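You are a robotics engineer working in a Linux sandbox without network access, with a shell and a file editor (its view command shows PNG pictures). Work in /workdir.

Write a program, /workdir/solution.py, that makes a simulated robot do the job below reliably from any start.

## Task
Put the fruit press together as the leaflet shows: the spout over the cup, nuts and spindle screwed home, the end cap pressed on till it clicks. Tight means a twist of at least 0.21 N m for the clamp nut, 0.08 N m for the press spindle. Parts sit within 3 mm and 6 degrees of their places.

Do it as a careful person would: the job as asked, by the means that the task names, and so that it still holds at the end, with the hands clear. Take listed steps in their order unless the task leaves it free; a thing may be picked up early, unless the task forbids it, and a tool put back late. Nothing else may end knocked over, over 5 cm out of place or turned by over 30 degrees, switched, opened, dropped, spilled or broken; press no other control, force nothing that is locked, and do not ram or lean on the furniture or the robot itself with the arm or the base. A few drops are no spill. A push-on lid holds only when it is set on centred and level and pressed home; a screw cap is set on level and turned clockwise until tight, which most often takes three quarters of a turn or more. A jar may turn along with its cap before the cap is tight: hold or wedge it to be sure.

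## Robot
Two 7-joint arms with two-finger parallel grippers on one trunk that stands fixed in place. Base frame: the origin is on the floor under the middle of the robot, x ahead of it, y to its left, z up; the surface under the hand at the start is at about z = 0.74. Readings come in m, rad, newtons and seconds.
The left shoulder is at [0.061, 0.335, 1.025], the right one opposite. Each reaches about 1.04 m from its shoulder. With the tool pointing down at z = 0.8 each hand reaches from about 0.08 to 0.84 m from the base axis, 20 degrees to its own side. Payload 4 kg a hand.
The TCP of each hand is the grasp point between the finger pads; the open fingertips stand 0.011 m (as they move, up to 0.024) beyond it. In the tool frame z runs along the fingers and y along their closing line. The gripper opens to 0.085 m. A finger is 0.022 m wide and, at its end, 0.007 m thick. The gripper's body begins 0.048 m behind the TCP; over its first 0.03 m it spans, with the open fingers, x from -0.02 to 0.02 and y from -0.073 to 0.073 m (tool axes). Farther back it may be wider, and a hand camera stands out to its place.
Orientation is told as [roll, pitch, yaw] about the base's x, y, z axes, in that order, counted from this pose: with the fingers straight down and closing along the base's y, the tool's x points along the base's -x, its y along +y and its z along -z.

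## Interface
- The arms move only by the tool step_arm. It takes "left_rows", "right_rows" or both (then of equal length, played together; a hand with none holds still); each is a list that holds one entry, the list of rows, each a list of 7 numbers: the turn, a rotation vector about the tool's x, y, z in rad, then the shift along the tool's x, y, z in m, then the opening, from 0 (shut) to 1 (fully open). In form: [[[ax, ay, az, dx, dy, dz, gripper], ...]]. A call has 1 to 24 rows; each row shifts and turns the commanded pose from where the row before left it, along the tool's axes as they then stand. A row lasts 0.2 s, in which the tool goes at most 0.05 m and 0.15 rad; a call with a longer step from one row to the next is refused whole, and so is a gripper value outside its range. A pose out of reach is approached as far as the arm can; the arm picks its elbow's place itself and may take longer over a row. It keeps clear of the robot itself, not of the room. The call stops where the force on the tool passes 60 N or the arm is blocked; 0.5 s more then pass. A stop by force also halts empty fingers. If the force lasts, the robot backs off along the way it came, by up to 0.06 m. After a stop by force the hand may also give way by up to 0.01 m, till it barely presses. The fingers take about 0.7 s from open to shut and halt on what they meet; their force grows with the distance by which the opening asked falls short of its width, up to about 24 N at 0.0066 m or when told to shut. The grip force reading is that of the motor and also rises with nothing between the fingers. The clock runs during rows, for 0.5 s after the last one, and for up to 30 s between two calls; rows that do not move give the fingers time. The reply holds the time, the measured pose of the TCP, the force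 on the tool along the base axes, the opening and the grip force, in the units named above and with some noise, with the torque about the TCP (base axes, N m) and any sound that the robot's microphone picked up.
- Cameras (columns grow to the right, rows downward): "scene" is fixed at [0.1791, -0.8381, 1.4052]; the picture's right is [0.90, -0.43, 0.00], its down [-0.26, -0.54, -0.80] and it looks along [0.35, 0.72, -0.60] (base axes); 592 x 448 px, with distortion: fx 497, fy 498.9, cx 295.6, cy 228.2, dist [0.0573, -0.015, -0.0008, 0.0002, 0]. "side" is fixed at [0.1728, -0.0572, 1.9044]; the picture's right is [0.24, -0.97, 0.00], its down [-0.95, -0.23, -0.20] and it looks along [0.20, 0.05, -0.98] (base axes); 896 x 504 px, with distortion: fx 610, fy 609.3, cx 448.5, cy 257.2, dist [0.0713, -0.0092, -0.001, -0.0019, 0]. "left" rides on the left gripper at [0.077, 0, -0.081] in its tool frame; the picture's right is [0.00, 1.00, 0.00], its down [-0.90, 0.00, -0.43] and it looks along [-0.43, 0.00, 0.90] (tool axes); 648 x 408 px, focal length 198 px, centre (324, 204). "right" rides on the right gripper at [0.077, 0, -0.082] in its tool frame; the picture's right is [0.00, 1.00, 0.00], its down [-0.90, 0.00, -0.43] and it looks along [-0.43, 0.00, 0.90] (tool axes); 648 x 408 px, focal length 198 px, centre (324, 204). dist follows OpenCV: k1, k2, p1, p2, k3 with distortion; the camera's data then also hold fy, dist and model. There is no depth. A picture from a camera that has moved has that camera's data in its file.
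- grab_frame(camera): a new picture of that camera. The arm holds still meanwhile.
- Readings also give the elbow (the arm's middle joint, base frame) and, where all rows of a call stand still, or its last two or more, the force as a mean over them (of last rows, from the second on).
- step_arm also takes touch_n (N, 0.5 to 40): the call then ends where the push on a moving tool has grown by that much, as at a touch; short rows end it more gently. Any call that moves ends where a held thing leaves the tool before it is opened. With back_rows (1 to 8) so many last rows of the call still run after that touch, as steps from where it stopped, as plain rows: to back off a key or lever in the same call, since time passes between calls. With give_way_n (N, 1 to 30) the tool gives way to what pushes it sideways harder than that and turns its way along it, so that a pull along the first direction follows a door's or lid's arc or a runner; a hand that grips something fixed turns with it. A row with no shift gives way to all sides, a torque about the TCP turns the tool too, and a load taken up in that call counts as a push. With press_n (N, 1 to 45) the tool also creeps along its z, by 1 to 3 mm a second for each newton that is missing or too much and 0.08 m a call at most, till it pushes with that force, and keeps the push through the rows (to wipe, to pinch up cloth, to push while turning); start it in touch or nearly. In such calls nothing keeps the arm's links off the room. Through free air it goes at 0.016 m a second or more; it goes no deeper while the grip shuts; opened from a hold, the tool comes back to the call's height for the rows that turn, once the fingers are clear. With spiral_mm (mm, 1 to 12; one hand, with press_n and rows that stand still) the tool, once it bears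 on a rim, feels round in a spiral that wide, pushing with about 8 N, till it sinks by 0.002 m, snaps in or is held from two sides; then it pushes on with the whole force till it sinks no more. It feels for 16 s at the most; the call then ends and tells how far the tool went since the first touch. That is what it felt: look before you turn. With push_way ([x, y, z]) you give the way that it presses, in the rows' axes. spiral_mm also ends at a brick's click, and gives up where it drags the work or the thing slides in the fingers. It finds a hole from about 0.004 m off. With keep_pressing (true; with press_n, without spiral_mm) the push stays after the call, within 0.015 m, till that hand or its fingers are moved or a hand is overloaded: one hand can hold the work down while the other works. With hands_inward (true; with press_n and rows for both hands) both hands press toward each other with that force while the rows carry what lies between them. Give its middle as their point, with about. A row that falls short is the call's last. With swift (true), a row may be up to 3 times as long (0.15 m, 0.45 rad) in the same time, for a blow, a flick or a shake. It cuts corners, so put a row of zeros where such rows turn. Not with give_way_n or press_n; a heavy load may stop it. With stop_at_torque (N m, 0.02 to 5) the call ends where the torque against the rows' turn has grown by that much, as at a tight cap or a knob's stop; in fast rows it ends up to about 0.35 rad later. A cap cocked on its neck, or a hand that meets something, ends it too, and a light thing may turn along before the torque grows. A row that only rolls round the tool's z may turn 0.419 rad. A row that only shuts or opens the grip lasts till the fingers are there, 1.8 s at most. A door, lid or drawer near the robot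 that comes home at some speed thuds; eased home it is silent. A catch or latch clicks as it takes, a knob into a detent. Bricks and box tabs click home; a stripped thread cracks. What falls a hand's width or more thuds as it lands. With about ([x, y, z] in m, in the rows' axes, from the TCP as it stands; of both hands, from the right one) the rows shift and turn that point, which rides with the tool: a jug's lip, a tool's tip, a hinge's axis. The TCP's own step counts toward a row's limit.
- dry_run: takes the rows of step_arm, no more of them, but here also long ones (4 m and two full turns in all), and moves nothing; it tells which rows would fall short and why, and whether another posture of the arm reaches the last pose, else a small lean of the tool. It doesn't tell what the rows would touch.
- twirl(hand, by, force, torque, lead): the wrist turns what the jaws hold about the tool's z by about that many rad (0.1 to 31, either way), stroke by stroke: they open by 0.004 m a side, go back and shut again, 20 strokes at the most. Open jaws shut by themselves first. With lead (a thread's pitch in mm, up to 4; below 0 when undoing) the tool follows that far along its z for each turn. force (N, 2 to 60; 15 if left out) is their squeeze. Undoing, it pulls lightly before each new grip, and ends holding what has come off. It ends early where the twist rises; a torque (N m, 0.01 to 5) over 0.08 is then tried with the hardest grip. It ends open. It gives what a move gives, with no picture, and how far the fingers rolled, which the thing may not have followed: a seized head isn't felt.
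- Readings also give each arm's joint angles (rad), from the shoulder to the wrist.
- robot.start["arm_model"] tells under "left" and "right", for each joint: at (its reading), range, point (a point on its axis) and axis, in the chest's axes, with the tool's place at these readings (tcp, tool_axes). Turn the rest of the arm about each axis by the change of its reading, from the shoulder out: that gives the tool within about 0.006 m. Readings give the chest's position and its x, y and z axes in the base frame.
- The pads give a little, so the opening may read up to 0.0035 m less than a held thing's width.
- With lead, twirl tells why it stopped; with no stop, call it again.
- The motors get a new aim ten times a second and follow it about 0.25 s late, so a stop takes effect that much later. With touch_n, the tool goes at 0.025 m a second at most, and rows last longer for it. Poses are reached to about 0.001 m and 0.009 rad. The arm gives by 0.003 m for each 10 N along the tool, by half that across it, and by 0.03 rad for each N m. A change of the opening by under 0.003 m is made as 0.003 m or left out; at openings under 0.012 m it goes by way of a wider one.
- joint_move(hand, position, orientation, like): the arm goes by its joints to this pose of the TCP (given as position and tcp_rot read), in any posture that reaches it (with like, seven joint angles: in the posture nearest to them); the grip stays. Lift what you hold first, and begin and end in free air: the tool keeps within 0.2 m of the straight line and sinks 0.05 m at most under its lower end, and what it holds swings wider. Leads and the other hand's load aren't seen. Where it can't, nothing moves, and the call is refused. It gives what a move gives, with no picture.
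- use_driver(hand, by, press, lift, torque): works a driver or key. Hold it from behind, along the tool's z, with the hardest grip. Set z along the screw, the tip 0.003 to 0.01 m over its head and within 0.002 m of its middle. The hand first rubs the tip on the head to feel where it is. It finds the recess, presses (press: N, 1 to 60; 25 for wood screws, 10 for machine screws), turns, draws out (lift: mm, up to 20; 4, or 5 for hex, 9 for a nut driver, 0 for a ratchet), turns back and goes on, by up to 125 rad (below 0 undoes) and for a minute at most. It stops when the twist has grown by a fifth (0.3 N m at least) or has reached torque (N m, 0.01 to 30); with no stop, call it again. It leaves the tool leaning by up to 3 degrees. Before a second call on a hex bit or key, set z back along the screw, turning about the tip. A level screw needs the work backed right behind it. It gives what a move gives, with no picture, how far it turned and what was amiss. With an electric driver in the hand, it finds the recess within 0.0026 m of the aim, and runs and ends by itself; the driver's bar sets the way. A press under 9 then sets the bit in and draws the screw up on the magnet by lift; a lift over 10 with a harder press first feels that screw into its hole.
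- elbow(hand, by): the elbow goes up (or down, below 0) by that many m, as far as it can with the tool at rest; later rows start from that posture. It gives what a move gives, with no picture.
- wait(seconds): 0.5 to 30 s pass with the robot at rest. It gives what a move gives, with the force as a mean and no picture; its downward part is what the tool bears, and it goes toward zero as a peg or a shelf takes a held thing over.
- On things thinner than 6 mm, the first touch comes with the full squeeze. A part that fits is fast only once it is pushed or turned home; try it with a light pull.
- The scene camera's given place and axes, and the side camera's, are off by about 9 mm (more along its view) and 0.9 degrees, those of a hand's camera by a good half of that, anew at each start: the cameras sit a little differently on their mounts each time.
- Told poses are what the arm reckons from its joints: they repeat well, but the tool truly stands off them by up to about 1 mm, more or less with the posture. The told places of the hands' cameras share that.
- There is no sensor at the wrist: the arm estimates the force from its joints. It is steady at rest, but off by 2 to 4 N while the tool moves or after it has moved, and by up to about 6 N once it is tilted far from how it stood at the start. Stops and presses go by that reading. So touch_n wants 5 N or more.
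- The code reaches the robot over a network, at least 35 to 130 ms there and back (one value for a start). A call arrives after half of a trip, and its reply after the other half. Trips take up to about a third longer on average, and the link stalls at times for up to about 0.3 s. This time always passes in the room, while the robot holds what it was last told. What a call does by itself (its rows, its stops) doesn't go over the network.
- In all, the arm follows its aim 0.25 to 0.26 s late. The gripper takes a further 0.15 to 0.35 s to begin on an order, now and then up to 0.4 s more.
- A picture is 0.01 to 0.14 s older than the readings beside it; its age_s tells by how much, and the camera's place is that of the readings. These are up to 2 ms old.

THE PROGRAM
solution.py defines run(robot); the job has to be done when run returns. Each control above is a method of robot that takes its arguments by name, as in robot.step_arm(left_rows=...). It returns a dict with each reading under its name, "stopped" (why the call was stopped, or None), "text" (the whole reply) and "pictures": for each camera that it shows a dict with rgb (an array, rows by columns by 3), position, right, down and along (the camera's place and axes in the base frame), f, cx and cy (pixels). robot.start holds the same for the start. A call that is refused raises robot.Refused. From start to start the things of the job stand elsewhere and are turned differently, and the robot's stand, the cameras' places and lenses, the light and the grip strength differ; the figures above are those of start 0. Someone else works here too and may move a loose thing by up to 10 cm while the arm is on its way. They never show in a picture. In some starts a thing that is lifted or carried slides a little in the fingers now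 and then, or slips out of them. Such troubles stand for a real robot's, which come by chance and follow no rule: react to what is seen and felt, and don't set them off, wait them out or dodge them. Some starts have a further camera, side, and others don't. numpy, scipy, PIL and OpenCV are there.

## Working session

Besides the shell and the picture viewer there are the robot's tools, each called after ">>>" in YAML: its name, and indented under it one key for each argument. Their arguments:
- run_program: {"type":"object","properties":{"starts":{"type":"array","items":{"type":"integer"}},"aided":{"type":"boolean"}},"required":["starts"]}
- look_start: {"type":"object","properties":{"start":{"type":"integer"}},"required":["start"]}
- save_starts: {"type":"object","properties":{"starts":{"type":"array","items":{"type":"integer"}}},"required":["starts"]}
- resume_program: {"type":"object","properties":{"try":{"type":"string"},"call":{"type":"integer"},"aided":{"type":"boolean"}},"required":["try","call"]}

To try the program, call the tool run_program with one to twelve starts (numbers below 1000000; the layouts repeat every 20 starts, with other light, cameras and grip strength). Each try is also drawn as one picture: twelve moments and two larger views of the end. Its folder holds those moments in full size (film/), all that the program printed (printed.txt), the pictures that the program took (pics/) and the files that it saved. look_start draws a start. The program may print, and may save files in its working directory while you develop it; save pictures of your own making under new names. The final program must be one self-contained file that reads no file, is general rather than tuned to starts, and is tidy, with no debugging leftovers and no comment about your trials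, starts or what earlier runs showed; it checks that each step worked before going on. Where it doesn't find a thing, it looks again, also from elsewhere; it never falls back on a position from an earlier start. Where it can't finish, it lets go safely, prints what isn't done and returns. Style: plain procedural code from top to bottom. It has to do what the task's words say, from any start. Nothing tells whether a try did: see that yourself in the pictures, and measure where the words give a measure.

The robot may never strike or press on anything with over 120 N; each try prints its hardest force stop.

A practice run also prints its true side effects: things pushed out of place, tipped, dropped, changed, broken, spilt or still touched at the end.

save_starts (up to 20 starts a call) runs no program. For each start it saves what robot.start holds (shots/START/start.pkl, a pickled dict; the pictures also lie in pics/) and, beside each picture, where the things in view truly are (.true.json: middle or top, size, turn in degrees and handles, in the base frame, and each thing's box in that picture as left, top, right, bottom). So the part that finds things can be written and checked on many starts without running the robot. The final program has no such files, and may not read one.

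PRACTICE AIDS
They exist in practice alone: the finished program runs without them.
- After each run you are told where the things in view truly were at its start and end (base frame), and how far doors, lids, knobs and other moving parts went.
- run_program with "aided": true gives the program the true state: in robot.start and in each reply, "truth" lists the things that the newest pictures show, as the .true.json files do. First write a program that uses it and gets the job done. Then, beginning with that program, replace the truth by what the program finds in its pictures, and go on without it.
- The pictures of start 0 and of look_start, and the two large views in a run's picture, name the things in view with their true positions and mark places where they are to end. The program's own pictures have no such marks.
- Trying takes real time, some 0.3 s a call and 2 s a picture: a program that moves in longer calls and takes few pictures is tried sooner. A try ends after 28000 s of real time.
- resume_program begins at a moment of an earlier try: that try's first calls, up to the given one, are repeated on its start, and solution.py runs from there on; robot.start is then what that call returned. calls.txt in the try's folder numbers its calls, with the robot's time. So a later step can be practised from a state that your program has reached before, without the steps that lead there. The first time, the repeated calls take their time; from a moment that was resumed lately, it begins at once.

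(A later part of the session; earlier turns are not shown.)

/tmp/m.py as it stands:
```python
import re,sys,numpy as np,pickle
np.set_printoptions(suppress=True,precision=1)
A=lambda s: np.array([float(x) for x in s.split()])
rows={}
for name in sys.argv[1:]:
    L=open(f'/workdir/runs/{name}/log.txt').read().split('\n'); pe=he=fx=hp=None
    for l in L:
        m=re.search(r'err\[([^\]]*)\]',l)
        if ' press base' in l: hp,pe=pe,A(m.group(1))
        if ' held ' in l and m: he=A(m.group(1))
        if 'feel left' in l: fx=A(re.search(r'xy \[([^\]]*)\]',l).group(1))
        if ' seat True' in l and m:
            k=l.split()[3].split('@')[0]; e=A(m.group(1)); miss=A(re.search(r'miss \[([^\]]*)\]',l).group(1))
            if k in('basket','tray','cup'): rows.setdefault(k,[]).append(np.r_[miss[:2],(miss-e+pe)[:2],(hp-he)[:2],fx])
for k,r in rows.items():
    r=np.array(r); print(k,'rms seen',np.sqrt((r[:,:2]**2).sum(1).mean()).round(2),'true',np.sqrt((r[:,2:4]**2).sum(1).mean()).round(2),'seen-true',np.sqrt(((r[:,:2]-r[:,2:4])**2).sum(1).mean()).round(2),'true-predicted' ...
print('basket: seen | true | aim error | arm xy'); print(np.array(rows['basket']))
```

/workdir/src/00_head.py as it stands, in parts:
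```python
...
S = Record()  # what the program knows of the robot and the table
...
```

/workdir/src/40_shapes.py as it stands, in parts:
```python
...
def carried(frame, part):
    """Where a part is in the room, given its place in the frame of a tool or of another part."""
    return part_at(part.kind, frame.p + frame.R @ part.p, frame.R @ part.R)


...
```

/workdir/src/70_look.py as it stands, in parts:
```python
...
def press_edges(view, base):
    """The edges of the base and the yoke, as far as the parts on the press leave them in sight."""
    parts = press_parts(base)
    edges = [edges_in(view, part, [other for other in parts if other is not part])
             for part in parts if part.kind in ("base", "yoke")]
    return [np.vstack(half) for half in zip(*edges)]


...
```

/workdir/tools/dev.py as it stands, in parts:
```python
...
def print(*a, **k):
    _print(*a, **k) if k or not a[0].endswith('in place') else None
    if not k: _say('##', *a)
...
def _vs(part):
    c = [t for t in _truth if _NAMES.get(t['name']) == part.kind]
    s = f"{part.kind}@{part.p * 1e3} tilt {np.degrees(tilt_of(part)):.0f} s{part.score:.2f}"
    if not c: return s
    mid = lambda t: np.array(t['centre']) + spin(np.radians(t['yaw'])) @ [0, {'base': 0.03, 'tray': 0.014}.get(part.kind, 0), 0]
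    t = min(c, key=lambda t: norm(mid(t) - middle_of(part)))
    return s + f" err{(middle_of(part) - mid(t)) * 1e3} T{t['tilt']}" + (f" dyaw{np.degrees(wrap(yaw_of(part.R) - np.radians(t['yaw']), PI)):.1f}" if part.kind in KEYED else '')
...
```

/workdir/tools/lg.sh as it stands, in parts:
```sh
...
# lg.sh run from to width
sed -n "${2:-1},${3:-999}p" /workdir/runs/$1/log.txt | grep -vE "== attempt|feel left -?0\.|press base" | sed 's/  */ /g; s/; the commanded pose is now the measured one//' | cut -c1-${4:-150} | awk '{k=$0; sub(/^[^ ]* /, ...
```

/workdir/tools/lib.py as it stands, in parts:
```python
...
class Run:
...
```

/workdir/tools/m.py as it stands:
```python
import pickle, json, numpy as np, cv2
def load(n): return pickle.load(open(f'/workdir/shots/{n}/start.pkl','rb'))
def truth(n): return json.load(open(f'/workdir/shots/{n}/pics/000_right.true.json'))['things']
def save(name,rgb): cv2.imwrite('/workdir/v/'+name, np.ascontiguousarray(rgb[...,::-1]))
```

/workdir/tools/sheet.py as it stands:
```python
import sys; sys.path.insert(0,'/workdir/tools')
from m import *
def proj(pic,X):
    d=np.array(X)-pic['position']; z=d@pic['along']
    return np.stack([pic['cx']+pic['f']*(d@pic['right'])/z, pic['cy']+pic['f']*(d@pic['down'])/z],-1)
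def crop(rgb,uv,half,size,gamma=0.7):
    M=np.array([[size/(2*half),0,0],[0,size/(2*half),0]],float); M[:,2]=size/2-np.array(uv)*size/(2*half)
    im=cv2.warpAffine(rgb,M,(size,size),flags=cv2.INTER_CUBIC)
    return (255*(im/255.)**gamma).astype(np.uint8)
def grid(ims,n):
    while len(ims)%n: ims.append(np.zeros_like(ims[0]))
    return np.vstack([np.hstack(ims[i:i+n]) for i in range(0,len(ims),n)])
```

```bash
cd /workdir; f(){ awk -F'[][|]' -v a=$2 -v b=$3 '$2>=a && $2<=b' runs/$1/log.txt | sed 's/  */ /g; s/; the commanded pose is now the measured one//' | cut -c1-${4:-200}; echo; }; f 028_start33 830 862; f 028_start37 700 730; f 028_start58 590 635;  f 028_start58 215 235; cat > /tmp/b.py <<'E'
exec(open('tools/lib.py').read())
for name,i in (('028_start33',133),('028_start37',123)):
    R=Run(name); v=R[i]; v.blockers=[carried(v,S.held)]; print(name,len(press_edges(v,S.base)[0]),_vs(S.base))
E
OMP_NUM_THREADS=1 python /tmp/b.py
```

```text
[838|133] held spindle@[403.2 98.4 925.8] tilt 0 s0.00 err[-0.9 0.6 0.3] T1 off [-1.6 1.1 -0.3] w27.5
[838|133] press base@[403. 104.7 740. ] tilt 0 s0.35 err[-0.1 6.3 0.5] T0 dyaw0.3
[839|134] held spindle@[402.8 104.7 926.1] tilt 0 s0.00 err[-1.3 0.8 0.6] T1 off [-1.6 1.1 -0.3] w27.5
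[839|134] press base@[404. 97.7 740. ] tilt 0 s0.51 err[ 0.9 -0.6 0.5] T0 dyaw0.3
[841|135] held spindle@[404.4 97.5 925.7] tilt 0 s0.00 err[-0.7 0.7 0.2] T1 off [-1.6 1.1 -0.3] w27.5
[841|135] press base@[403.7 100.6 740. ] tilt 0 s0.47 err[0.6 2.2 0.5] T0 dyaw0.3
[852|135] feel left 20.3 xy [-0.7 -1.1] F [-2.8, -0.9, 0.7] stop
[861|137] press base@[403.2 98.9 740. ] tilt 0 s0.61 err[0.1 0.5 0.5] T0 dyaw0.5
[861|137] seat False spindle@[403.7 99.6 890.7] tilt 1 s0.00 err[-0.5 0.3 -0.8] T0 miss [ 0.5 0.7 14.7]
[861|137] == attempt spindle t=861.40 real 1167

[706|123] held spindle@[463. 133. 927.5] tilt 0 s0.00 err[-0.1 -1.1 0. ] T1 off [-0.5 -0.1 -0.1] w27.5
[706|123] press base@[461.8 136.1 740. ] tilt 0 s0.41 err[-1.5 2.9 0.5] T0 dyaw0.1
[708|124] held spindle@[462.3 136.4 925.4] tilt 0 s0.00 err[ 0.3 -0.6 -0.1] T1 off [-0.5 -0.1 -0.1] w27.5
[708|124] press base@[462.3 136.1 740. ] tilt 0 s0.38 err[-1.1 2.9 0.5] T0 dyaw0.1
[718|124] feel left 23.4 xy [ 0.2 -0.9] F [1.4, -0.6, -0.1] stop
[728|126] press base@[463.6 132.7 740. ] tilt 0 s0.64 err[ 0.3 -0.5 0.5] T0 dyaw0.2
[728|126] seat False spindle@[463.5 132.2 891. ] tilt 0 s0.00 err[-0.4 0.4 -0.5] T0 miss [-0.1 -0.5 15. ]
[728|126] == attempt spindle t=728.10 real 1095
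[728|126] plan spindle@[463.5 132.2 891. ] tilt 0 s0.00 err[-0.4 0.4 -0.5] T0 left seat c0.0 lean0/0 yaw150/152 st0,0,0,0 o21

[592|97] track washer@[ 712.7 -222.7 740. ] tilt 0 s0.44 err[-0.3 0.3 0. ] T0 last 0.64
[592|97] plan washer@[ 712.7 -222.7 740. ] tilt 0 s0.44 err[-0.3 0.3 0. ] T0 right seat c1.2 lean0/0 yaw-270/-151 st0,0,0,0 o21
[594|98] track washer@[ 712.8 -222.7 740. ] tilt 0 s0.44 err[-0.2 0.3 0. ] T0 last 0.66
[604|98] feel left 2.3 xy [0.5 0. ] F [2.7, -0.3, 0.7] 
[606|99] track washer@[ 712.8 -222.6 740. ] tilt 0 s0.44 err[-0.2 0.4 0. ] T0 last 0.54
[606|99] ## washer: something is in the way of the fingers beside the washer
[610|99] == attempt washer t=610.00 real 831
[610|99] plan washer@[ 712.8 -222.6 740. ] tilt 0 s0.44 err[-0.2 0.4 0. ] T0 right seat c1.7 lean0/0 yaw-240/-121 st0,0,0,0 o21
[616|101] track washer@[ 713. -222.4 740. ] tilt 0 s0.44 err[0. 0.6 0. ] T0 last 0.71
[616|101] plan washer@[ 713. -222.4 740. ] tilt 0 s0.44 err[0. 0.6 0. ] T0 right seat c1.7 lean0/0 yaw-240/-121 st0,0,0,0 o21
[621|102] track washer@[ 712.9 -222.6 740. ] tilt 0 s0.44 err[-0.1 0.4 0. ] T0 last 0.67
[631|102] feel left 0.1 xy [-0.1 0.1] F [2.0, -0.5, 1.7] 
[632|103] track washer@[ 712.7 -222.6 740. ] tilt 0 s0.44 err[-0.3 0.4 0. ] T0 last 0.51
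[634|104] held washer@[ 713.2 -222.8 740.2] tilt 0 s0.00 err[0.2 0.2 0.2] T0 off [ 0.1 -0.1 0.3] w23.7

[219|37] held tray@[470.4 53.2 810.6] tilt 0 s0.00 err[-0. 3.6 -1.4] T1 dyaw-0.8 off [-3.5 -0.6 1.5] w2.4
[219|37] press base@[469.8 53. 740. ] tilt 0 s0.61 err[-0.2 0.3 0.5] T0 dyaw-0.4
[226|37] feel left 3.3 xy [0.6 0.9] F [-1.4, 0.8, 0.4] stop
[235|39] press base@[469.6 52.9 740. ] tilt 0 s0.57 err[-0.3 0.2 0.5] T0 dyaw-0.7
[235|39] seat True tray@[469.9 52.2 787.7] tilt 0 s0.00 err[ 0.4 -0.5 -0.3] T0 dyaw0.4 miss [ 0.3 -0.7 -0.3]
[235|39] ## tray: in place
[235|39] == attempt basket t=234.60 real 359
[235|39] plan basket@[515.5 287.8 750. ] tilt 0 s0.56 err[-0.5 0.8 0.5] T0 left seat c0.0 lean0/0 yaw180/149 st0,0,0,0 o21

028_start33 102 base@[403.415  98.579 740.   ] tilt 0 s0.57 err[0.301 0.193 0.5  ] T0 dyaw0.3
028_start37 143 base@[463.446 132.822 740.   ] tilt 0 s0.60 err[ 0.135 -0.407  0.5  ] T0 dyaw0.1
```

```bash
cd /workdir && wc -l src/*.py && cat src/00_head.py src/10_arm.py
```

```text
  117 src/00_head.py
   94 src/10_arm.py
  109 src/20_pictures.py
   79 src/30_calibrate.py
  229 src/40_shapes.py
  312 src/50_search.py
  330 src/60_plan.py
  209 src/70_look.py
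  167 src/80_handle.py
  211 src/90_main.py
 1857 total
"""Put the fruit press together as the leaflet shows.

Both hand cameras are calibrated from a survey of the table. Every part is found by fitting a
small edge model to several pictures, is looked at again just before it is taken, is checked in
the hand, is set down by touch and is checked in its place before the next step begins.
Lengths are in metres, except in the part models, which are written in millimetres.
"""
import itertools

import cv2
import numpy as np
from scipy.optimize import least_squares
from scipy.spatial import cKDTree
from scipy.spatial.transform import Rotation

PI = np.pi
MM = 0.001
UP = np.array([0.0, 0.0, 1.0])
SIDE = {"left": 1, "right": -1}
TOOL_DOWN = np.diag([-1.0, 1.0, -1.0])
SHOULDER = {hand: np.array([0.06, side * 0.333, 1.025]) for hand, side in SIDE.items()}
UPPER_ARM, FOREARM, WRIST_TO_TCP = 0.421, 0.314, 0.309
LEAST_REACH, MOST_REACH = 0.26, 0.717  # from the shoulder to the wrist
BOARD_THICKNESS, BOARD_SIDE = 0.010, 0.28
PLATE_THICKNESS, PLATE_MIDDLE, PLATE_SIDES = 0.015, np.array([0, -0.03]), np.array([0.21, 0.19])  # of the press base
LEAFLET_HEIGHT = 0.31
SHELF_HEIGHT = 0.645  # from the table to the wall shelf, which begins over the middle of the leaflet
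HEADROOM = 0.08  # to be kept between that shelf and the forearm's axis

# The hand camera as it is meant to sit on the tool; its true seat is found in calibrate().
CAMERA_PLACE = np.array([0.077, 0.0, -0.082])
CAMERA_AXES = np.array([[0, -0.90245, -0.4308], [1, 0, 0], [0, -0.4308, 0.90245]])

PLAN_SIZE, PLAN_FOCUS = 660, 260  # pixels of a picture redrawn as seen from straight above

TABLE_PATCH = np.array([(0.12, -0.72), (0.84, 0.76)])  # the part of the room that a survey covers
CELL, LAYER, LAYERS = 1.5 * MM, 2.5 * MM, 34  # the grid on which the table is searched


class Record:
    """A plain bundle of named values."""

    def __init__(self, **values):
        self.__dict__.update(values)


class Trouble(Exception):
    """A step did not work out; the caller may look again and retry."""


S = Record()  # what the program knows of the robot and the table


# ---------------------------------------------------------------- geometry

def turn(vector):
    return cv2.Rodrigues(np.array(vector, float))[0]


def spin(angle):
    return turn([0, 0, angle])


def norm(v):
    return np.linalg.norm(v, axis=-1)


def unit(v):
    return v / (norm(v)[..., None] + 1e-12)


def wrap(angle, period=2 * PI):
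    return (angle + period / 2) % period - period / 2


def heading(angle):
    angle = np.asarray(angle, float)
    return np.stack([np.cos(angle), np.sin(angle), 0 * angle], -1)


def lean_of(axis):
    """The level rotation vector that tips the vertical onto this axis."""
    hinge = np.array([-axis[1], axis[0], 0])
    if norm(hinge) < 1e-9:
        return np.array([0.0 if axis[2] > 0 else PI, 0.0, 0.0])
    return unit(hinge) * np.arctan2(norm(hinge), axis[2])


def yaw_of(axes):
    """The turn about the vertical that is left once the lean of the z axis is taken out."""
    level = turn(-lean_of(axes[:, 2])) @ axes
    return np.arctan2(level[1, 0], level[0, 0])


def pose(p, yaw, lean=(0, 0, 0)):
    """A tool pose. The yaw is not wrapped, so it also tells how far the wrist is wound."""
    lean = np.array(lean, float)
    return Record(p=np.array(p, float), yaw=float(yaw), lean=lean, R=turn(lean) @ spin(yaw) @ TOOL_DOWN)


def pose_from(p, axes, near_yaw):
    upright = axes @ TOOL_DOWN
    return pose(p, near_yaw + wrap(yaw_of(upright) - near_yaw), lean_of(upright[:, 2]))


def shifted(at, by):
    return pose(at.p + by, at.yaw, at.lean)


def at_height(at, height):
    return pose([*at.p[:2], height], at.yaw, at.lean)


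def between(a, b, share):
    return pose(a.p + share * (b.p - a.p), a.yaw + share * (b.yaw - a.yaw), a.lean + share * (b.lean - a.lean))


# ---------------------------------------------------------------- moving the arms

def command(name, **arguments):
    try:
        reply = getattr(S.robot, name)(**arguments)
    except S.robot.Refused as refusal:
        raise Trouble(f"{name} was refused: {refusal}")
    if "left_position" in reply:
        S.reading = reply
    S.clicked |= "snap" in str(reply.get("heard"))
    return reply


def measured(hand):
    axes = Rotation.from_euler("xyz", S.reading[hand + "_tcp_rot"]).as_matrix() @ TOOL_DOWN
    wound = SIDE[hand] * (2.4 - S.reading[hand + "_joint angles"][6])
    return pose_from(S.reading[hand + "_position"], axes, wound)


def jaw_width(hand):
    return S.reading[hand + "_gripper_width"]


def tip_reach(width):
    """How far the fingertips stand beyond the TCP at this opening."""
    return np.sqrt(0.05715 ** 2 - (width / 2 - 0.0049) ** 2) - 0.0325


def row(hand, a, b):
    rotation = Rotation.from_matrix(a.R.T @ b.R).as_rotvec()
    return [float(x) for x in (*rotation, *(a.R.T @ (b.p - a.p)), S.jaw[hand] / 0.085)]


def play(hand, poses, **options):
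    """Send one row for each pose. Returns the last reply."""
    for first in range(0, len(poses), 24):
        chunk = [S.aim[hand]] + poses[first:first + 24]
        rows = [row(hand, a, b) for a, b in zip(chunk, chunk[1:])]
        reply = command("step_arm", **{hand + "_rows": [rows]}, **options)
        now, goal = measured(hand), chunk[-1]
        astray = norm(now.p - goal.p) > 0.008 or norm(now.R - goal.R).max() > 0.04
        S.aim[hand] = now if reply["stopped"] or astray or "press_n" in options else goal
        if reply["stopped"] or astray:
            break
    return reply


def line(a, b, step):
    angle = abs(b.yaw - a.yaw) + norm(b.lean - a.lean)
    count = int(max(1, np.ceil(norm(b.p - a.p) / step), np.ceil(angle / 0.14)))
    return [between(a, b, (i + 1) / count) for i in range(count)]


def go(hand, *goals, step=0.045, within=0.0016):
    """Move through free air by way of these poses and come to rest at the last."""
    for most in (0.04, 0.012, 0.006):
        corners = [S.aim[hand], *goals]
        poses = [q for a, b in zip(corners, corners[1:]) for q in line(a, b, step)]
        reply = play(hand, poses + poses[-1:])
        now, goals = measured(hand), goals[-1:]
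        miss = max(norm(now.p - goals[0].p), 0.06 * norm(now.R - goals[0].R).max() - 0.0005)
        if reply["stopped"] or (miss > within and norm(reply[hand + "_ft_force"]) > 14):
            raise Trouble(f"the {hand} hand has met something ({reply['stopped'] or 'it feels a push'})")
        if miss > most:
            S.fell_short = True
            raise Trouble(f"the {hand} arm fell short of its goal")
        if miss < within:
            return
        S.aim[hand] = now


def feel_down(hand, goal, step, near=0.005):
    """Go down to this pose, but stop at a touch; one that is not near it is tried again. Returns the height left."""
    for attempt in range(3):
        before = measured(hand).p[2]
        reply = play(hand, line(S.aim[hand], goal, step), touch_n=6)
        height = measured(hand).p[2]
        if not reply["stopped"] or height < goal.p[2] + near or (attempt and height > before - 0.002):
            break
        go(hand, shifted(S.aim[hand], 0.001 * UP), within=0.004)
    return height - goal.p[2]


def in_reach(hand, *goals):
    """Whether the arm can go by way of these poses from where it is."""
    corners = [S.aim[hand], *goals]
    poses = corners[:1] + [between(a, b, (i + 1) / 6) for a, b in zip(corners, corners[1:]) for i in range(6)]
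    rows = [row(hand, a, b) for a, b in zip(poses, poses[1:])]
    return "every row is in reach" in S.robot.dry_run(**{hand + "_rows": [rows]})["text"].lower()


def set_jaw(hand, width):
    S.jaw[hand] = float(np.clip(width, 0, 0.085))
    return play(hand, [S.aim[hand]] * 3)
```

```bash
cd /workdir && cat src/70_look.py
```

```text
# ---------------------------------------------------------------- looking

SURVEY = [(0.39, 0.50, 0.98, 0.6, 0), (0.40, 0.30, 0.98, 0.3, 0), (0.40, 0.10, 0.98, 0, 0), (0.44, 0.08, 1.04, 0, -0.5),
          (0.56, 0.06, 1.04, 0, 0), (0.60, 0.26, 1.04, 0.2, 0), (0.60, 0.48, 1.04, 0.4, 0), (0.56, 0.36, 1.04, PI, 0),
          (0.48, 0.16, 1.04, PI, 0), (0.46, 0.08, 1.04, PI, -0.5), (0.44, 0.12, 1.04, PI / 2, -0.3)]
TWO_SIDES = [(-0.01, 0.05), (-0.01, -0.05)]
ALL_SIDES = [(-0.01, 0.07), (-0.1, 0), (-0.01, -0.07), (0.03, 0)]
AROUND = [(-0.02, 0.1), (-0.09, 0.04), (-0.09, -0.04), (-0.02, -0.1), (0.05, 0)]


def home_of(hand):
    return pose([0.36, SIDE[hand] * 0.62, 1.08], SIDE[hand] * PI / 2)


def unfold(hand):
    """From high over the table, go home and give the arm a plain posture there."""
    home = home_of(hand)
    try:
        command("joint_move", hand=hand, position=home.p.tolist(), orientation=[0, 0, home.yaw],
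                like=[-0.76, 0.26, 0, 1.45, 0, 1.43, 2.33])
        S.aim[hand] = measured(hand)
    except Trouble:
        pass
    go(hand, home)


def park(hand):
    """Take the hand up and out to its own side."""
    home = home_of(hand)
    if norm(S.aim[hand].p - home.p) < 0.01:
        return
    if S.base:
        travel(hand, home)
    else:
        go(hand, at_height(S.aim[hand], max(home.p[2], S.aim[hand].p[2])))
    unfold(hand)


def use(hand):
    """Make this the working hand, with the other one out of its way."""
    S.hand = "left" if hand == "right" else "right"
    park(S.hand)
    S.hand = hand
    S.jaw[hand] = max(S.jaw[hand], 0.05)


def look(hand):
    view = snap(hand)
    view.blockers = [carried(view, S.held)] if S.held else []
    return view


def look_round(hand, point, offsets, height, yaw=None):
    """Pictures of this point from places round it, given in the tool's x and y.

    If no yaw is given, a new one is chosen at which the hand gets nearest to these places."""
    points, rounds = obstacles(), []
    for yaw in [yaw] if yaw is not None else S.aim[hand].yaw + 0.7 + np.arange(6) * PI / 3:
        middle = pose(point + UP * height, yaw)
        wanted = [unwound(hand, shifted(middle, middle.R @ [x, y, 0])) for x, y in offsets]
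        places = [viewpoint(hand, at, points) for at in wanted]
        cost = sum(norm(at.p - place.p) + 0.004 * wrist_angles(hand, place)[1] ** 2 for at, place in zip(wanted, places))
        rounds.append((cost, places))
    views = []
    for place in min(rounds, key=lambda option: option[0])[1]:
        travel(hand, place)
        views.append(look(hand))
    return views


def survey(hand):
    """Pictures of this hand's half of the table, from other places each time."""
    use(hand)
    S.jaw[hand], side, views = 0.085, SIDE[hand], []
    park(hand)
    aside = 0.02 * (heading(2.4 * S.surveys[hand]) - heading(0))
    S.surveys[hand] += 1
    for x, y, z, yaw, lean in SURVEY:
        at = pose(aside + [x, 0.06 + side * y, z], side * yaw, [0, lean, 0])
        travel(hand, viewpoint(hand, at, obstacles())) if S.base else go(hand, at)
        views.append(look(hand))
    park(hand)
    return views


def study_table():
    """Survey the table with both hands, calibrate their cameras, and find the boards, the leaflet and the parts."""
    seen_by = {hand: survey(hand) for hand in SIDE}
    pairs = {hand: matches(seen_by[hand]) for hand in SIDE}
    for hand in SIDE:
        calibrate(hand, seen_by[hand], pairs[hand])
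    views = seen_by["left"] + seen_by["right"]
    stack = survey_stack(views, *TABLE_PATCH)
    map_table(stack)
    map_leaflet(np.vstack([triangulate(*pair) for pair in pairs["left"] + pairs["right"]]))
    S.boards = find("board", 2, views, stack, [])
    bases = find("base", 1, views, stack, [])
    if not bases:
        raise Trouble("the press base is not to be seen")
    S.base, S.fixtures = bases[0], find_fixtures(views)
    S.loose = find_all(views, stack, [step.kind for step in STEPS], [S.base])
    return True


def look_wide(hand, place):
    """Pictures of the patch of table round this place, from new sides each time, and their stack."""
    use(hand)
    place = np.array([*place[:2], S.table])
    views = look_round(hand, place, AROUND, 0.17)
    return views, survey_stack(views, place[:2] - 0.18, place[:2] + 0.18)


def search_near(kind, place, seats):
    """Look for a thing round the place where it was last: on the table, in one of these seats, on the press's plate."""
    views, stack = look_wide(nearer_hand(place), place)
    for view in views:
        view.blockers = press_parts(S.base)
    seated = [fit(goal.part, views, [0.3, 0.3, 1, 0.3, 0.3, 0]) for goal in seats]
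    return (find(kind, 1, views, stack, S.loose + [S.base])
            or [part for part in seated if part.score > LOOKS[kind][0] and right_colour(part, views)][:1]
            or find(kind, 1, views, stack, S.loose + press_parts(S.base)[1:]))


def search_press(hand):
    """Find the press again, with all that is mounted on it, round the place where it was."""
    views, stack = look_wide(hand, S.base.p)
    found = [fit(guess, views, [1, 1, 0, 0, 0, 1], edges_of=press_edges)
             for guess in guesses("base", stack, False, True, 5)]
    if not found or max(map(score_of, found)) < 0.3:
        raise Trouble("the press is not to be seen")
    S.base, S.base_moved = max(found, key=score_of), False


def search(kind, seats):
    """Look for a part that is not where it was: near there, then over the whole table."""
    if astray(kind):
        S.loose += search_near(kind, middle_of(S.lost), seats)
    if not any(part.kind == kind for part in S.loose):
        views = survey("left") + survey("right")
        wanted = [step.kind for step in STEPS[len(S.mounted):]]
        S.loose = find_all(views, survey_stack(views, *TABLE_PATCH), wanted, [S.base])
        # If it is still missing, the next close look is at the press.
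        S.lost = part_at(kind, S.base.p + 0.05 * heading(2.4 * S.surveys["left"]), np.eye(3))


def in_view(part, views):
    """Whether the newest picture that should show the part still has it where it is thought to be."""
    view = next((view for view in views[::-1] if len(edges_in(view, part)[0]) > 15), views[-1])
    return fit(part, [view], [0.1, 0.1, 0, 0, 0, 0], 1.5 * MM).score > 0.5 * LOOKS[part.kind][0]


def track(part, views, fitting=refit):
    """Bring a loose part's place up to date from new pictures."""
    by_press = norm((part.p - S.base.p)[:2]) < 0.16
    for view in views:
        view.blockers = press_parts(S.base) if by_press else []
    found = fitting(part, views)
    if not in_view(found, views):
        S.loose.remove(part)
        S.lost = part
        raise Trouble(f"the {part.kind} is not where it was")
    part.p, part.R = found.p, found.R


def press_edges(view, base):
    """The edges of the base and the yoke, as far as the parts on the press leave them in sight."""
    parts = press_parts(base)
    edges = [edges_in(view, part, [other for other in parts if other is not part])
             for part in parts if part.kind in ("base", "yoke")]
    return [np.vstack(half) for half in zip(*edges)]


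def track_press(views):
    """Bring the press's place up to date, unless what the hand holds hides it."""
    base = fit(S.base, views, [1, 1, 0, 0, 0, 0.2 * (len(views) > 1)], edges_of=press_edges)
    if base.score > 0.2:
        S.base = base
    elif sum(len(press_edges(view, S.base)[0]) for view in views) > 90:
        S.base_moved = True
        raise Trouble("the press is not where it was")


def has_slid(view, before):
    """Whether the held part shows higher or lower in this picture than in the one before."""
    mask = np.zeros_like(view.clear)
    cv2.fillConvexPoly(mask, cv2.convexHull(project(view, skin_of(S.held)).round().astype(np.int32)), 1)
    mask = (mask & view.clear) > 0
    shifts = np.arange(-10, 26)
    agreement = [np.sum(np.roll(view.edges, shift, 0)[mask] * before.edges[mask]) for shift in shifts]
    return abs(shifts[np.argmax(agreement)]) > 1 or max(agreement) < 0.12 * np.sum(before.edges[mask] ** 2)


def track_held(hand):
    """Look how the held part sits in the fingers; it may have slid or tipped since it was taken. Returns the picture."""
    view = snap(hand)
    local = Record(**vars(view))
    local.p, local.R = np.zeros(3), np.eye(3)
    seat_camera(local, S.seat[hand])
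    held, down, turns = S.held, -view.R[2], 0.1 * (S.held.kind in KEYED)
    if not S.hold_view:
        S.held, S.hold_view = fit(held, [local], [0.3, 0.1, 0, 0, 0, turns]), local
    elif has_slid(local, S.hold_view):
        free = [0.02 + abs(down[0]), 0.02, 1, 0.1, 0.5, turns]
        ways = [part_at(held.kind, held.p + down * drop, held.R) for drop in np.arange(0, 0.013, 0.004)]
        S.held, S.hold_view = max((fit(way, [local], free) for way in ways), key=score_of), local
    view.blockers = [carried(view, S.held)]
    return view
```

```bash
cd /workdir && cat src/80_handle.py src/90_main.py
```

```text
# ---------------------------------------------------------------- taking and placing

def lift(hand):
    at = S.aim[hand]
    play(hand, line(at, shifted(at, 0.012 * UP), 0.006))
    go(hand, at_height(at, max(at.p[2] + 0.015, safe_height(hand, at, obstacles()))), step=0.025, within=0.004)


def take(move, part, views):
    """Go down round the part, looking at it on the way, and shut the fingers on it."""
    hand, grip = move.hand, move.grip
    part.p, part.R = move.part.p, move.part.R
    S.jaw[hand] = move.opening
    hover = at_height(move.at, safe_height(hand, move.at, obstacles(), 0.016))
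    travel(hand, hover)
    views = [view for view in views if view.hand == hand] + [look(hand)]
    track(part, views)
    at = tool_for(hand, part, grip.held)
    go(hand, at_height(at, hover.p[2]))
    short = feel_down(hand, at, 0.005, near=0.002)
    go(hand, S.aim[hand] if short > 0.002 else at)
    track(part, views[-1:] + [look(hand)])
    error = relative(measured(hand), part).p - grip.held.p
    if short > 0.002:
        tips = measured(hand).p + corners_of(hand_boxes(move.opening)[:2])[:, 1::2].mean(1) @ at.R.T
        S.bumps.append(tips + 0.002 * UP)
        raise Trouble(f"something is in the way of the fingers beside the {part.kind}")
    if abs(error[0]) > 0.004 or abs(error[1]) > 0.005:
        raise Trouble(f"the {part.kind} is not between the fingers")
    set_jaw(hand, grip.width - 0.006 if part.kind == "cup" else 0)
    if abs(jaw_width(hand) + 0.001 - grip.width) > 0.0045:
        set_jaw(hand, move.opening)
        raise Trouble(f"the fingers did not shut on the {part.kind} as they should")
    S.loose.remove(part)
    S.held, S.grip, S.origin = part_at(part.kind, grip.held.p + error * [1, 0, 0.5], grip.held.R), grip, part
    S.hold_view = None
    check_hold(hand)


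def check_hold(hand):
    """Make sure that the fingers still hold the part, and look at it. Returns the picture."""
    if jaw_width(hand) < max(S.jaw[hand] + 0.001, S.grip.width - 0.008):
        S.lost, S.held = carried(measured(hand), S.held), None
        raise Trouble(f"the {S.lost.kind} has slipped out of the fingers")
    return track_held(hand)


def let_go(hand):
    """Open the fingers and rise clear. Returns where the part was let go."""
    part, S.held = carried(measured(hand), S.held), None
    set_jaw(hand, max(S.grip.width + (0.005 if part.kind == "strainer" else 0.011), 0.019))
    S.loose.append(part)
    lift(hand)
    return part


def set_down(hand, goal):
    """Put the held part down on the table."""
    place = carried(goal.at, S.grip.held)
    travel(hand, shifted(tool_for(hand, place, S.held), 0.02 * UP))
    check_hold(hand)
    at = tool_for(hand, place, S.held)
    go(hand, shifted(at, 0.012 * UP))
    if feel_down(hand, shifted(at, -0.005 * UP), 0.002) > 0.012:
        S.bumps.append(skin_of(carried(measured(hand), S.held)))
        raise Trouble(f"there is no room to set the {S.held.kind} down")
    S.lost = part = let_go(hand)
    flat = laid_flat(part, [tilt_of(goal.part)])[0]
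    part.p, part.R = flat.p, flat.R


def line_up(hand, goal):
    """Bring the held part over its seat, by pictures of the part and of the press. Returns the tool's pose at the seat."""
    place = relative(S.base, carried(goal.at, S.grip.held))
    travel(hand, shifted(tool_for(hand, carried(S.base, place), S.held), goal.above * UP))
    for _ in range(3):
        track_press([check_hold(hand)])
        at = tool_for(hand, carried(S.base, place), S.held)
        hover, now = shifted(at, goal.above * UP), measured(hand)
        go(hand, hover, step=0.01, within=0.0008)
        if norm(now.p - hover.p) < 0.003 and norm(now.R - hover.R).max() < 0.03:
            break
    return at


def push(hand, force, rows, **options):
    """Press straight down with this force while these rows run."""
    return play(hand, rows, press_n=force, push_way=(-S.aim[hand].R[2]).tolist(), **options)


def lower(hand, at, step):
    """Lower the held part onto its seat, feeling for the way in if it lands on a rim. Returns the height left."""
    beyond = 0.004
    left = feel_down(hand, shifted(at, -beyond * UP), 0.0025) - beyond
    if left > (step.entry + step.rest) / 2 + 0.002:
        push(hand, 8, [S.aim[hand]] * 3, spiral_mm=4)
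        left = feel_down(hand, at_height(S.aim[hand], at.p[2] - beyond), 0.0025) - beyond
    return left


def screw_home(hand, at, step):
    """Turn the nut or spindle clockwise till it takes its torque. Returns whether it did."""
    for _ in range(6):
        reply = command("twirl", hand=hand, by=16, force=15, torque=step.torque, lead=step.pitch)
        S.aim[hand], S.jaw[hand] = measured(hand), jaw_width(hand)
        if "rose to the torque asked for" in (reply["stopped"] or ""):
            return True
        if S.aim[hand].p[2] < at.p[2] - 0.002:
            break
    return False


def turn_onto_hexagon(hand, at):
    """Turn the wheel under a light push till it drops over the spindle's hexagon."""
    for _ in range(14):
        now = S.aim[hand]
        if now.p[2] < at.p[2] + 0.008:
            feel_down(hand, at_height(now, at.p[2] - 0.004), 0.002)
            return True
        turned_on = pose(now.p, now.yaw - 0.1, now.lean)
        push(hand, 6, [turned_on] * 3)
    return False


def press_cap(hand, cap):
    """Push the cap down with the shut fingertips till it clicks. Returns whether it did."""
    top = pose(cap.p + UP * (cap.shape.height + tip_reach(0)), S.aim[hand].yaw)
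    set_jaw(hand, 0)
    go(hand, shifted(top, 0.01 * UP), step=0.01, within=0.0008)
    feel_down(hand, shifted(top, -0.006 * UP), 0.002)
    for force in (20, 32, 45):
        if not S.clicked:
            push(hand, force, [S.aim[hand]] * 6)
    if not S.clicked:
        play(hand, line(S.aim[hand], shifted(S.aim[hand], -0.003 * UP), 0.0005))
    lift(hand)
    set_jaw(hand, 0.03)
    return S.clicked


def check_seat(hand, part, seat):
    """Look whether the part sits in its place. If it does it counts as mounted, if not as loose."""
    S.loose.remove(part)
    S.mounted.append(relative(S.base, part))
    try:
        views = look_round(hand, part.p + UP * part.shape.height, TWO_SIDES, 0.06, S.aim[hand].yaw)
        track_press(views)
    finally:
        S.mounted.pop()
        S.loose.append(part)
    for view in views:
        view.blockers = press_parts(S.base)
    place, keyed = carried(S.base, seat), part.kind in KEYED
    ways = [part_at(part.kind, place.p + UP * rise, spin(yaw_of(part.R)))
            for rise in np.arange(0, max(0, part.p[2] - place.p[2]) + 0.003, 0.006)]
    found = max((fit(way, views, [0.3, 0.3, 0.3, 0.1, 0.1, 0.1 * keyed], reach)
                 for way in ways for reach in (1.5 * MM, 3 * MM)), key=score_of)
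    if found.score < 0.5 * LOOKS[part.kind][0]:
        S.loose.remove(part)
        S.lost = part
        raise Trouble(f"the {part.kind} is not on the press")
    part.p, part.R = found.p, found.R
    miss, turned_by = found.p - place.p, keyed * wrap(yaw_of(found.R) - yaw_of(place.R), PI)
    return (norm(miss[:2]) < (0.003 if part.kind == "cup" else 0.0045) and abs(miss[2]) < 0.0026
            and tilt_of(found) < 0.08 and abs(turned_by) < 0.08)


# ---------------------------------------------------------------- the job

def leaflet_step(kind, places, entry, rest=0, pitch=0, torque=0):
    """places: where the part's foot ends, in the base's frame; entry: how far above that it meets the press;
    rest: how far above it comes to rest before it is screwed, turned or pressed home. All in millimetres."""
    return Record(kind=kind, places=np.array(places) * MM, entry=entry * MM, rest=rest * MM, pitch=pitch, torque=torque)


def on_rods(height):
    return [(82, 0, height), (-82, 0, height)]


STEPS = [
    leaflet_step("cup", [(0, -93, 15)], 3),
    leaflet_step("tray", [(0, 0, 48)], 7),
    leaflet_step("basket", [(0, 0, 60)], 16),
    leaflet_step("strainer", [(0, 0, 60)], 55),
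    leaflet_step("plunger", [(0, 0, 64)], 51),
    *[leaflet_step("sleeve", on_rods(95), 100)] * 2,
    leaflet_step("yoke", [(0, 0, 155)], 40),
    *[leaflet_step("washer", on_rods(171), 24)] * 2,
    *[leaflet_step("nut", on_rods(179), 16, rest=7.5, pitch=1.25, torque=0.33)] * 2,
    leaflet_step("spindle", [(0, 0, 136)], 35, rest=16, pitch=4, torque=0.15),
    leaflet_step("wheel", [(0, 0, 187)], 22, rest=12),
    leaflet_step("cap", [(0, 0, 199)], 10, rest=2),
]


def open_seats(step):
    """The places of this step that are still empty, as goals for a move."""
    goals = []
    for place in step.places:
        if step.kind in ("strainer", "plunger"):
            # The basket has some play, so aim halfway between its middle and that of the press.
            place = place + next(part.p for part in S.mounted if part.kind == "basket") * [0.5, 0.5, 0]
        if not any(part.kind == step.kind and norm(part.p - place) < 0.02 for part in S.mounted):
            seat = part_at(step.kind, place, np.eye(3))
            goals.append(Record(seat=seat, part=carried(S.base, seat), above=step.entry + 0.015, cost=0))
    return goals


def engaged(part, step):
    """The empty seat that this part is already on its way into, if any."""
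    return [goal for goal in open_seats(step) if tilt_of(part) < 0.12 and norm((part.p - goal.part.p)[:2]) < 0.0024
            and part.p[2] < goal.part.p[2] + (step.entry + step.rest) / 2]


def reachable(hand, at, above):
    """Whether the arm can come down to this pose from so far above. If not, plans will shun the pose."""
    if in_reach(hand, shifted(at, UP * above), at):
        return True
    S.failed.append((hand, at, 20))
    return False


def choose_move(part, step):
    """Plan the next move of this part, and make sure that the arm can reach both its ends."""
    for _ in range(8):
        move = plan_move(part, engaged(part, step) or open_seats(step))
        if move.cost == np.inf:
            break
        use(move.hand)
        if reachable(move.hand, move.at, 0.06) & reachable(move.hand, move.goal.at, move.goal.above):
            S.move = move
            return move
    S.bumps, S.failed = [], []
    S.loose.remove(part)
    S.lost = part
    raise Trouble(f"no way to take the {part.kind} was found")


def look_closely(part, step):
    """Pictures of a part from round about, by the hand that is likely to take it."""
    top = middle_of(part) + UP * part.shape.height / 2
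    if astray(part.kind):
        hand = nearer_hand(top)
        use(hand)
        return look_round(hand, top, ALL_SIDES, 0.07)
    move = choose_move(part, step)
    return look_round(move.hand, top, TWO_SIDES if tilt_of(part) < 0.05 else ALL_SIDES, 0.07, move.at.yaw)


def attempt(step):
    """Take one part of this step a stage further. Returns True once it is mounted."""
    if not any(part.kind == step.kind for part in S.loose):
        search(step.kind, open_seats(step))
    parts = [part for part in S.loose if part.kind == step.kind]
    if not parts:
        raise Trouble(f"no {step.kind} is to be seen")
    part = max(parts, key=lambda part: part.p[2] - tilt_of(part) / 10)
    views = look_closely(part, step)
    track(part, views, settle)
    move = choose_move(part, step)
    hand, goal = move.hand, move.goal
    under_way = engaged(part, step)
    take(move, part, views)
    if under_way:
        at = at_height(S.aim[hand], S.aim[hand].p[2] - part.p[2] + under_way[0].part.p[2])
    else:
        lift(hand)
        if not goal.seat:
            set_down(hand, goal)
            return False
        at = line_up(hand, goal)
        S.clicked = False
    if lower(hand, at, step) > (step.entry + step.rest) / 2 + 0.002:
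        raise Trouble(f"the {step.kind} does not go in")
    if step.torque:
        fast = norm(at.lean) < 0.1 and screw_home(hand, at, step)
    else:
        fast = step.kind != "wheel" or turn_onto_hexagon(hand, at)
    part = let_go(hand)
    if step.kind == "cap":
        fast = press_cap(hand, part)
    if not (check_seat(hand, part, goal.seat) and fast):
        return False
    S.loose.remove(part)
    S.mounted.append(relative(S.base, part) if part.kind == "basket" else goal.seat)
    return True


def withdraw(hand):
    """Bring the hand up and clear. A part that is caught is let go; an arm that has fallen short starts anew from home."""
    try:
        lift(hand)
    except Trouble:
        if S.held and not S.fell_short:
            let_go(hand)
    if S.fell_short:
        at = S.aim[hand]
        ways = [viewpoint(hand, pose([at.p[0], at.p[1] + SIDE[hand] * aside, home_of(hand).p[2]], yaw), obstacles())
                for aside in (0, 0.1, 0.2) for yaw in (at.yaw, easy_yaw(hand, at.p))]
        go(hand, next((way for way in ways if in_reach(hand, way)), ways[-1]), step=0.02, within=0.04)
        unfold(hand)
        S.fell_short = False


def put_aside(hand):
    """Set the held part down in a free place, or else where it came from."""
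    check_hold(hand)
    points = obstacles()
    spots = stopovers(S.origin, hand, [hand], points)
    for _ in range(6):
        goal = best_place(hand, S.grip, spots, points)
        if goal.cost < np.inf and reachable(hand, goal.at, goal.above):
            return set_down(hand, goal)
    set_down(hand, Record(part=S.origin, at=tool_for(hand, S.origin, S.grip.held)))


def recover():
    """After a trouble, get back to a state in which the hand is clear and empty and the press's place is known."""
    hand = S.hand
    S.aim[hand] = measured(hand)
    if not S.base:
        return
    if S.move:
        S.failed += [(hand, S.move.at, 2), (hand, S.move.goal.at, 2)]
        S.move = None
    withdraw(hand)
    if S.held:
        put_aside(hand)
    if S.base_moved:
        search_press(hand)


def persist(name, tries, action, *arguments):
    """Repeat an action till it reports success, and recover from each trouble. Returns whether it succeeded."""
    for _ in range(tries):
        try:
            if S.troubled:
                recover()
            S.troubled, S.move = False, None
            if action(*arguments):
                return True
        except Trouble as trouble:
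            print(f"{name}: {trouble}")
            S.troubled = True
    return False


def clear_hands():
    for hand in (S.hand, *SIDE):
        park(hand)
    return True


def build():
    for step in STEPS[len(S.mounted):]:
        if not persist(step.kind, 14, attempt, step):
            break
        print(f"{step.kind}: in place")


def run(robot):
    S.robot, S.reading, S.table = robot, robot.start, 0.74
    S.aim = {hand: measured(hand) for hand in SIDE}
    S.jaw = {hand: 0.085 for hand in SIDE}
    S.seat = {hand: np.zeros(6) for hand in SIDE}
    S.surveys = {hand: 0 for hand in SIDE}
    S.boards, S.fixtures, S.loose, S.mounted, S.bumps, S.failed = [], [], [], [], [], []
    S.base = S.held = S.lost = S.move = None
    S.base_moved = S.fell_short = S.troubled = S.clicked = False
    S.hand = "right"
    if persist("survey", 3, study_table):
        build()
    if not persist("hands", 5, clear_hands):
        print("The hands could not be taken clear.")
    if len(S.mounted) < len(STEPS):
        print("Not done:", ", ".join(step.kind for step in STEPS[len(S.mounted):]))
```

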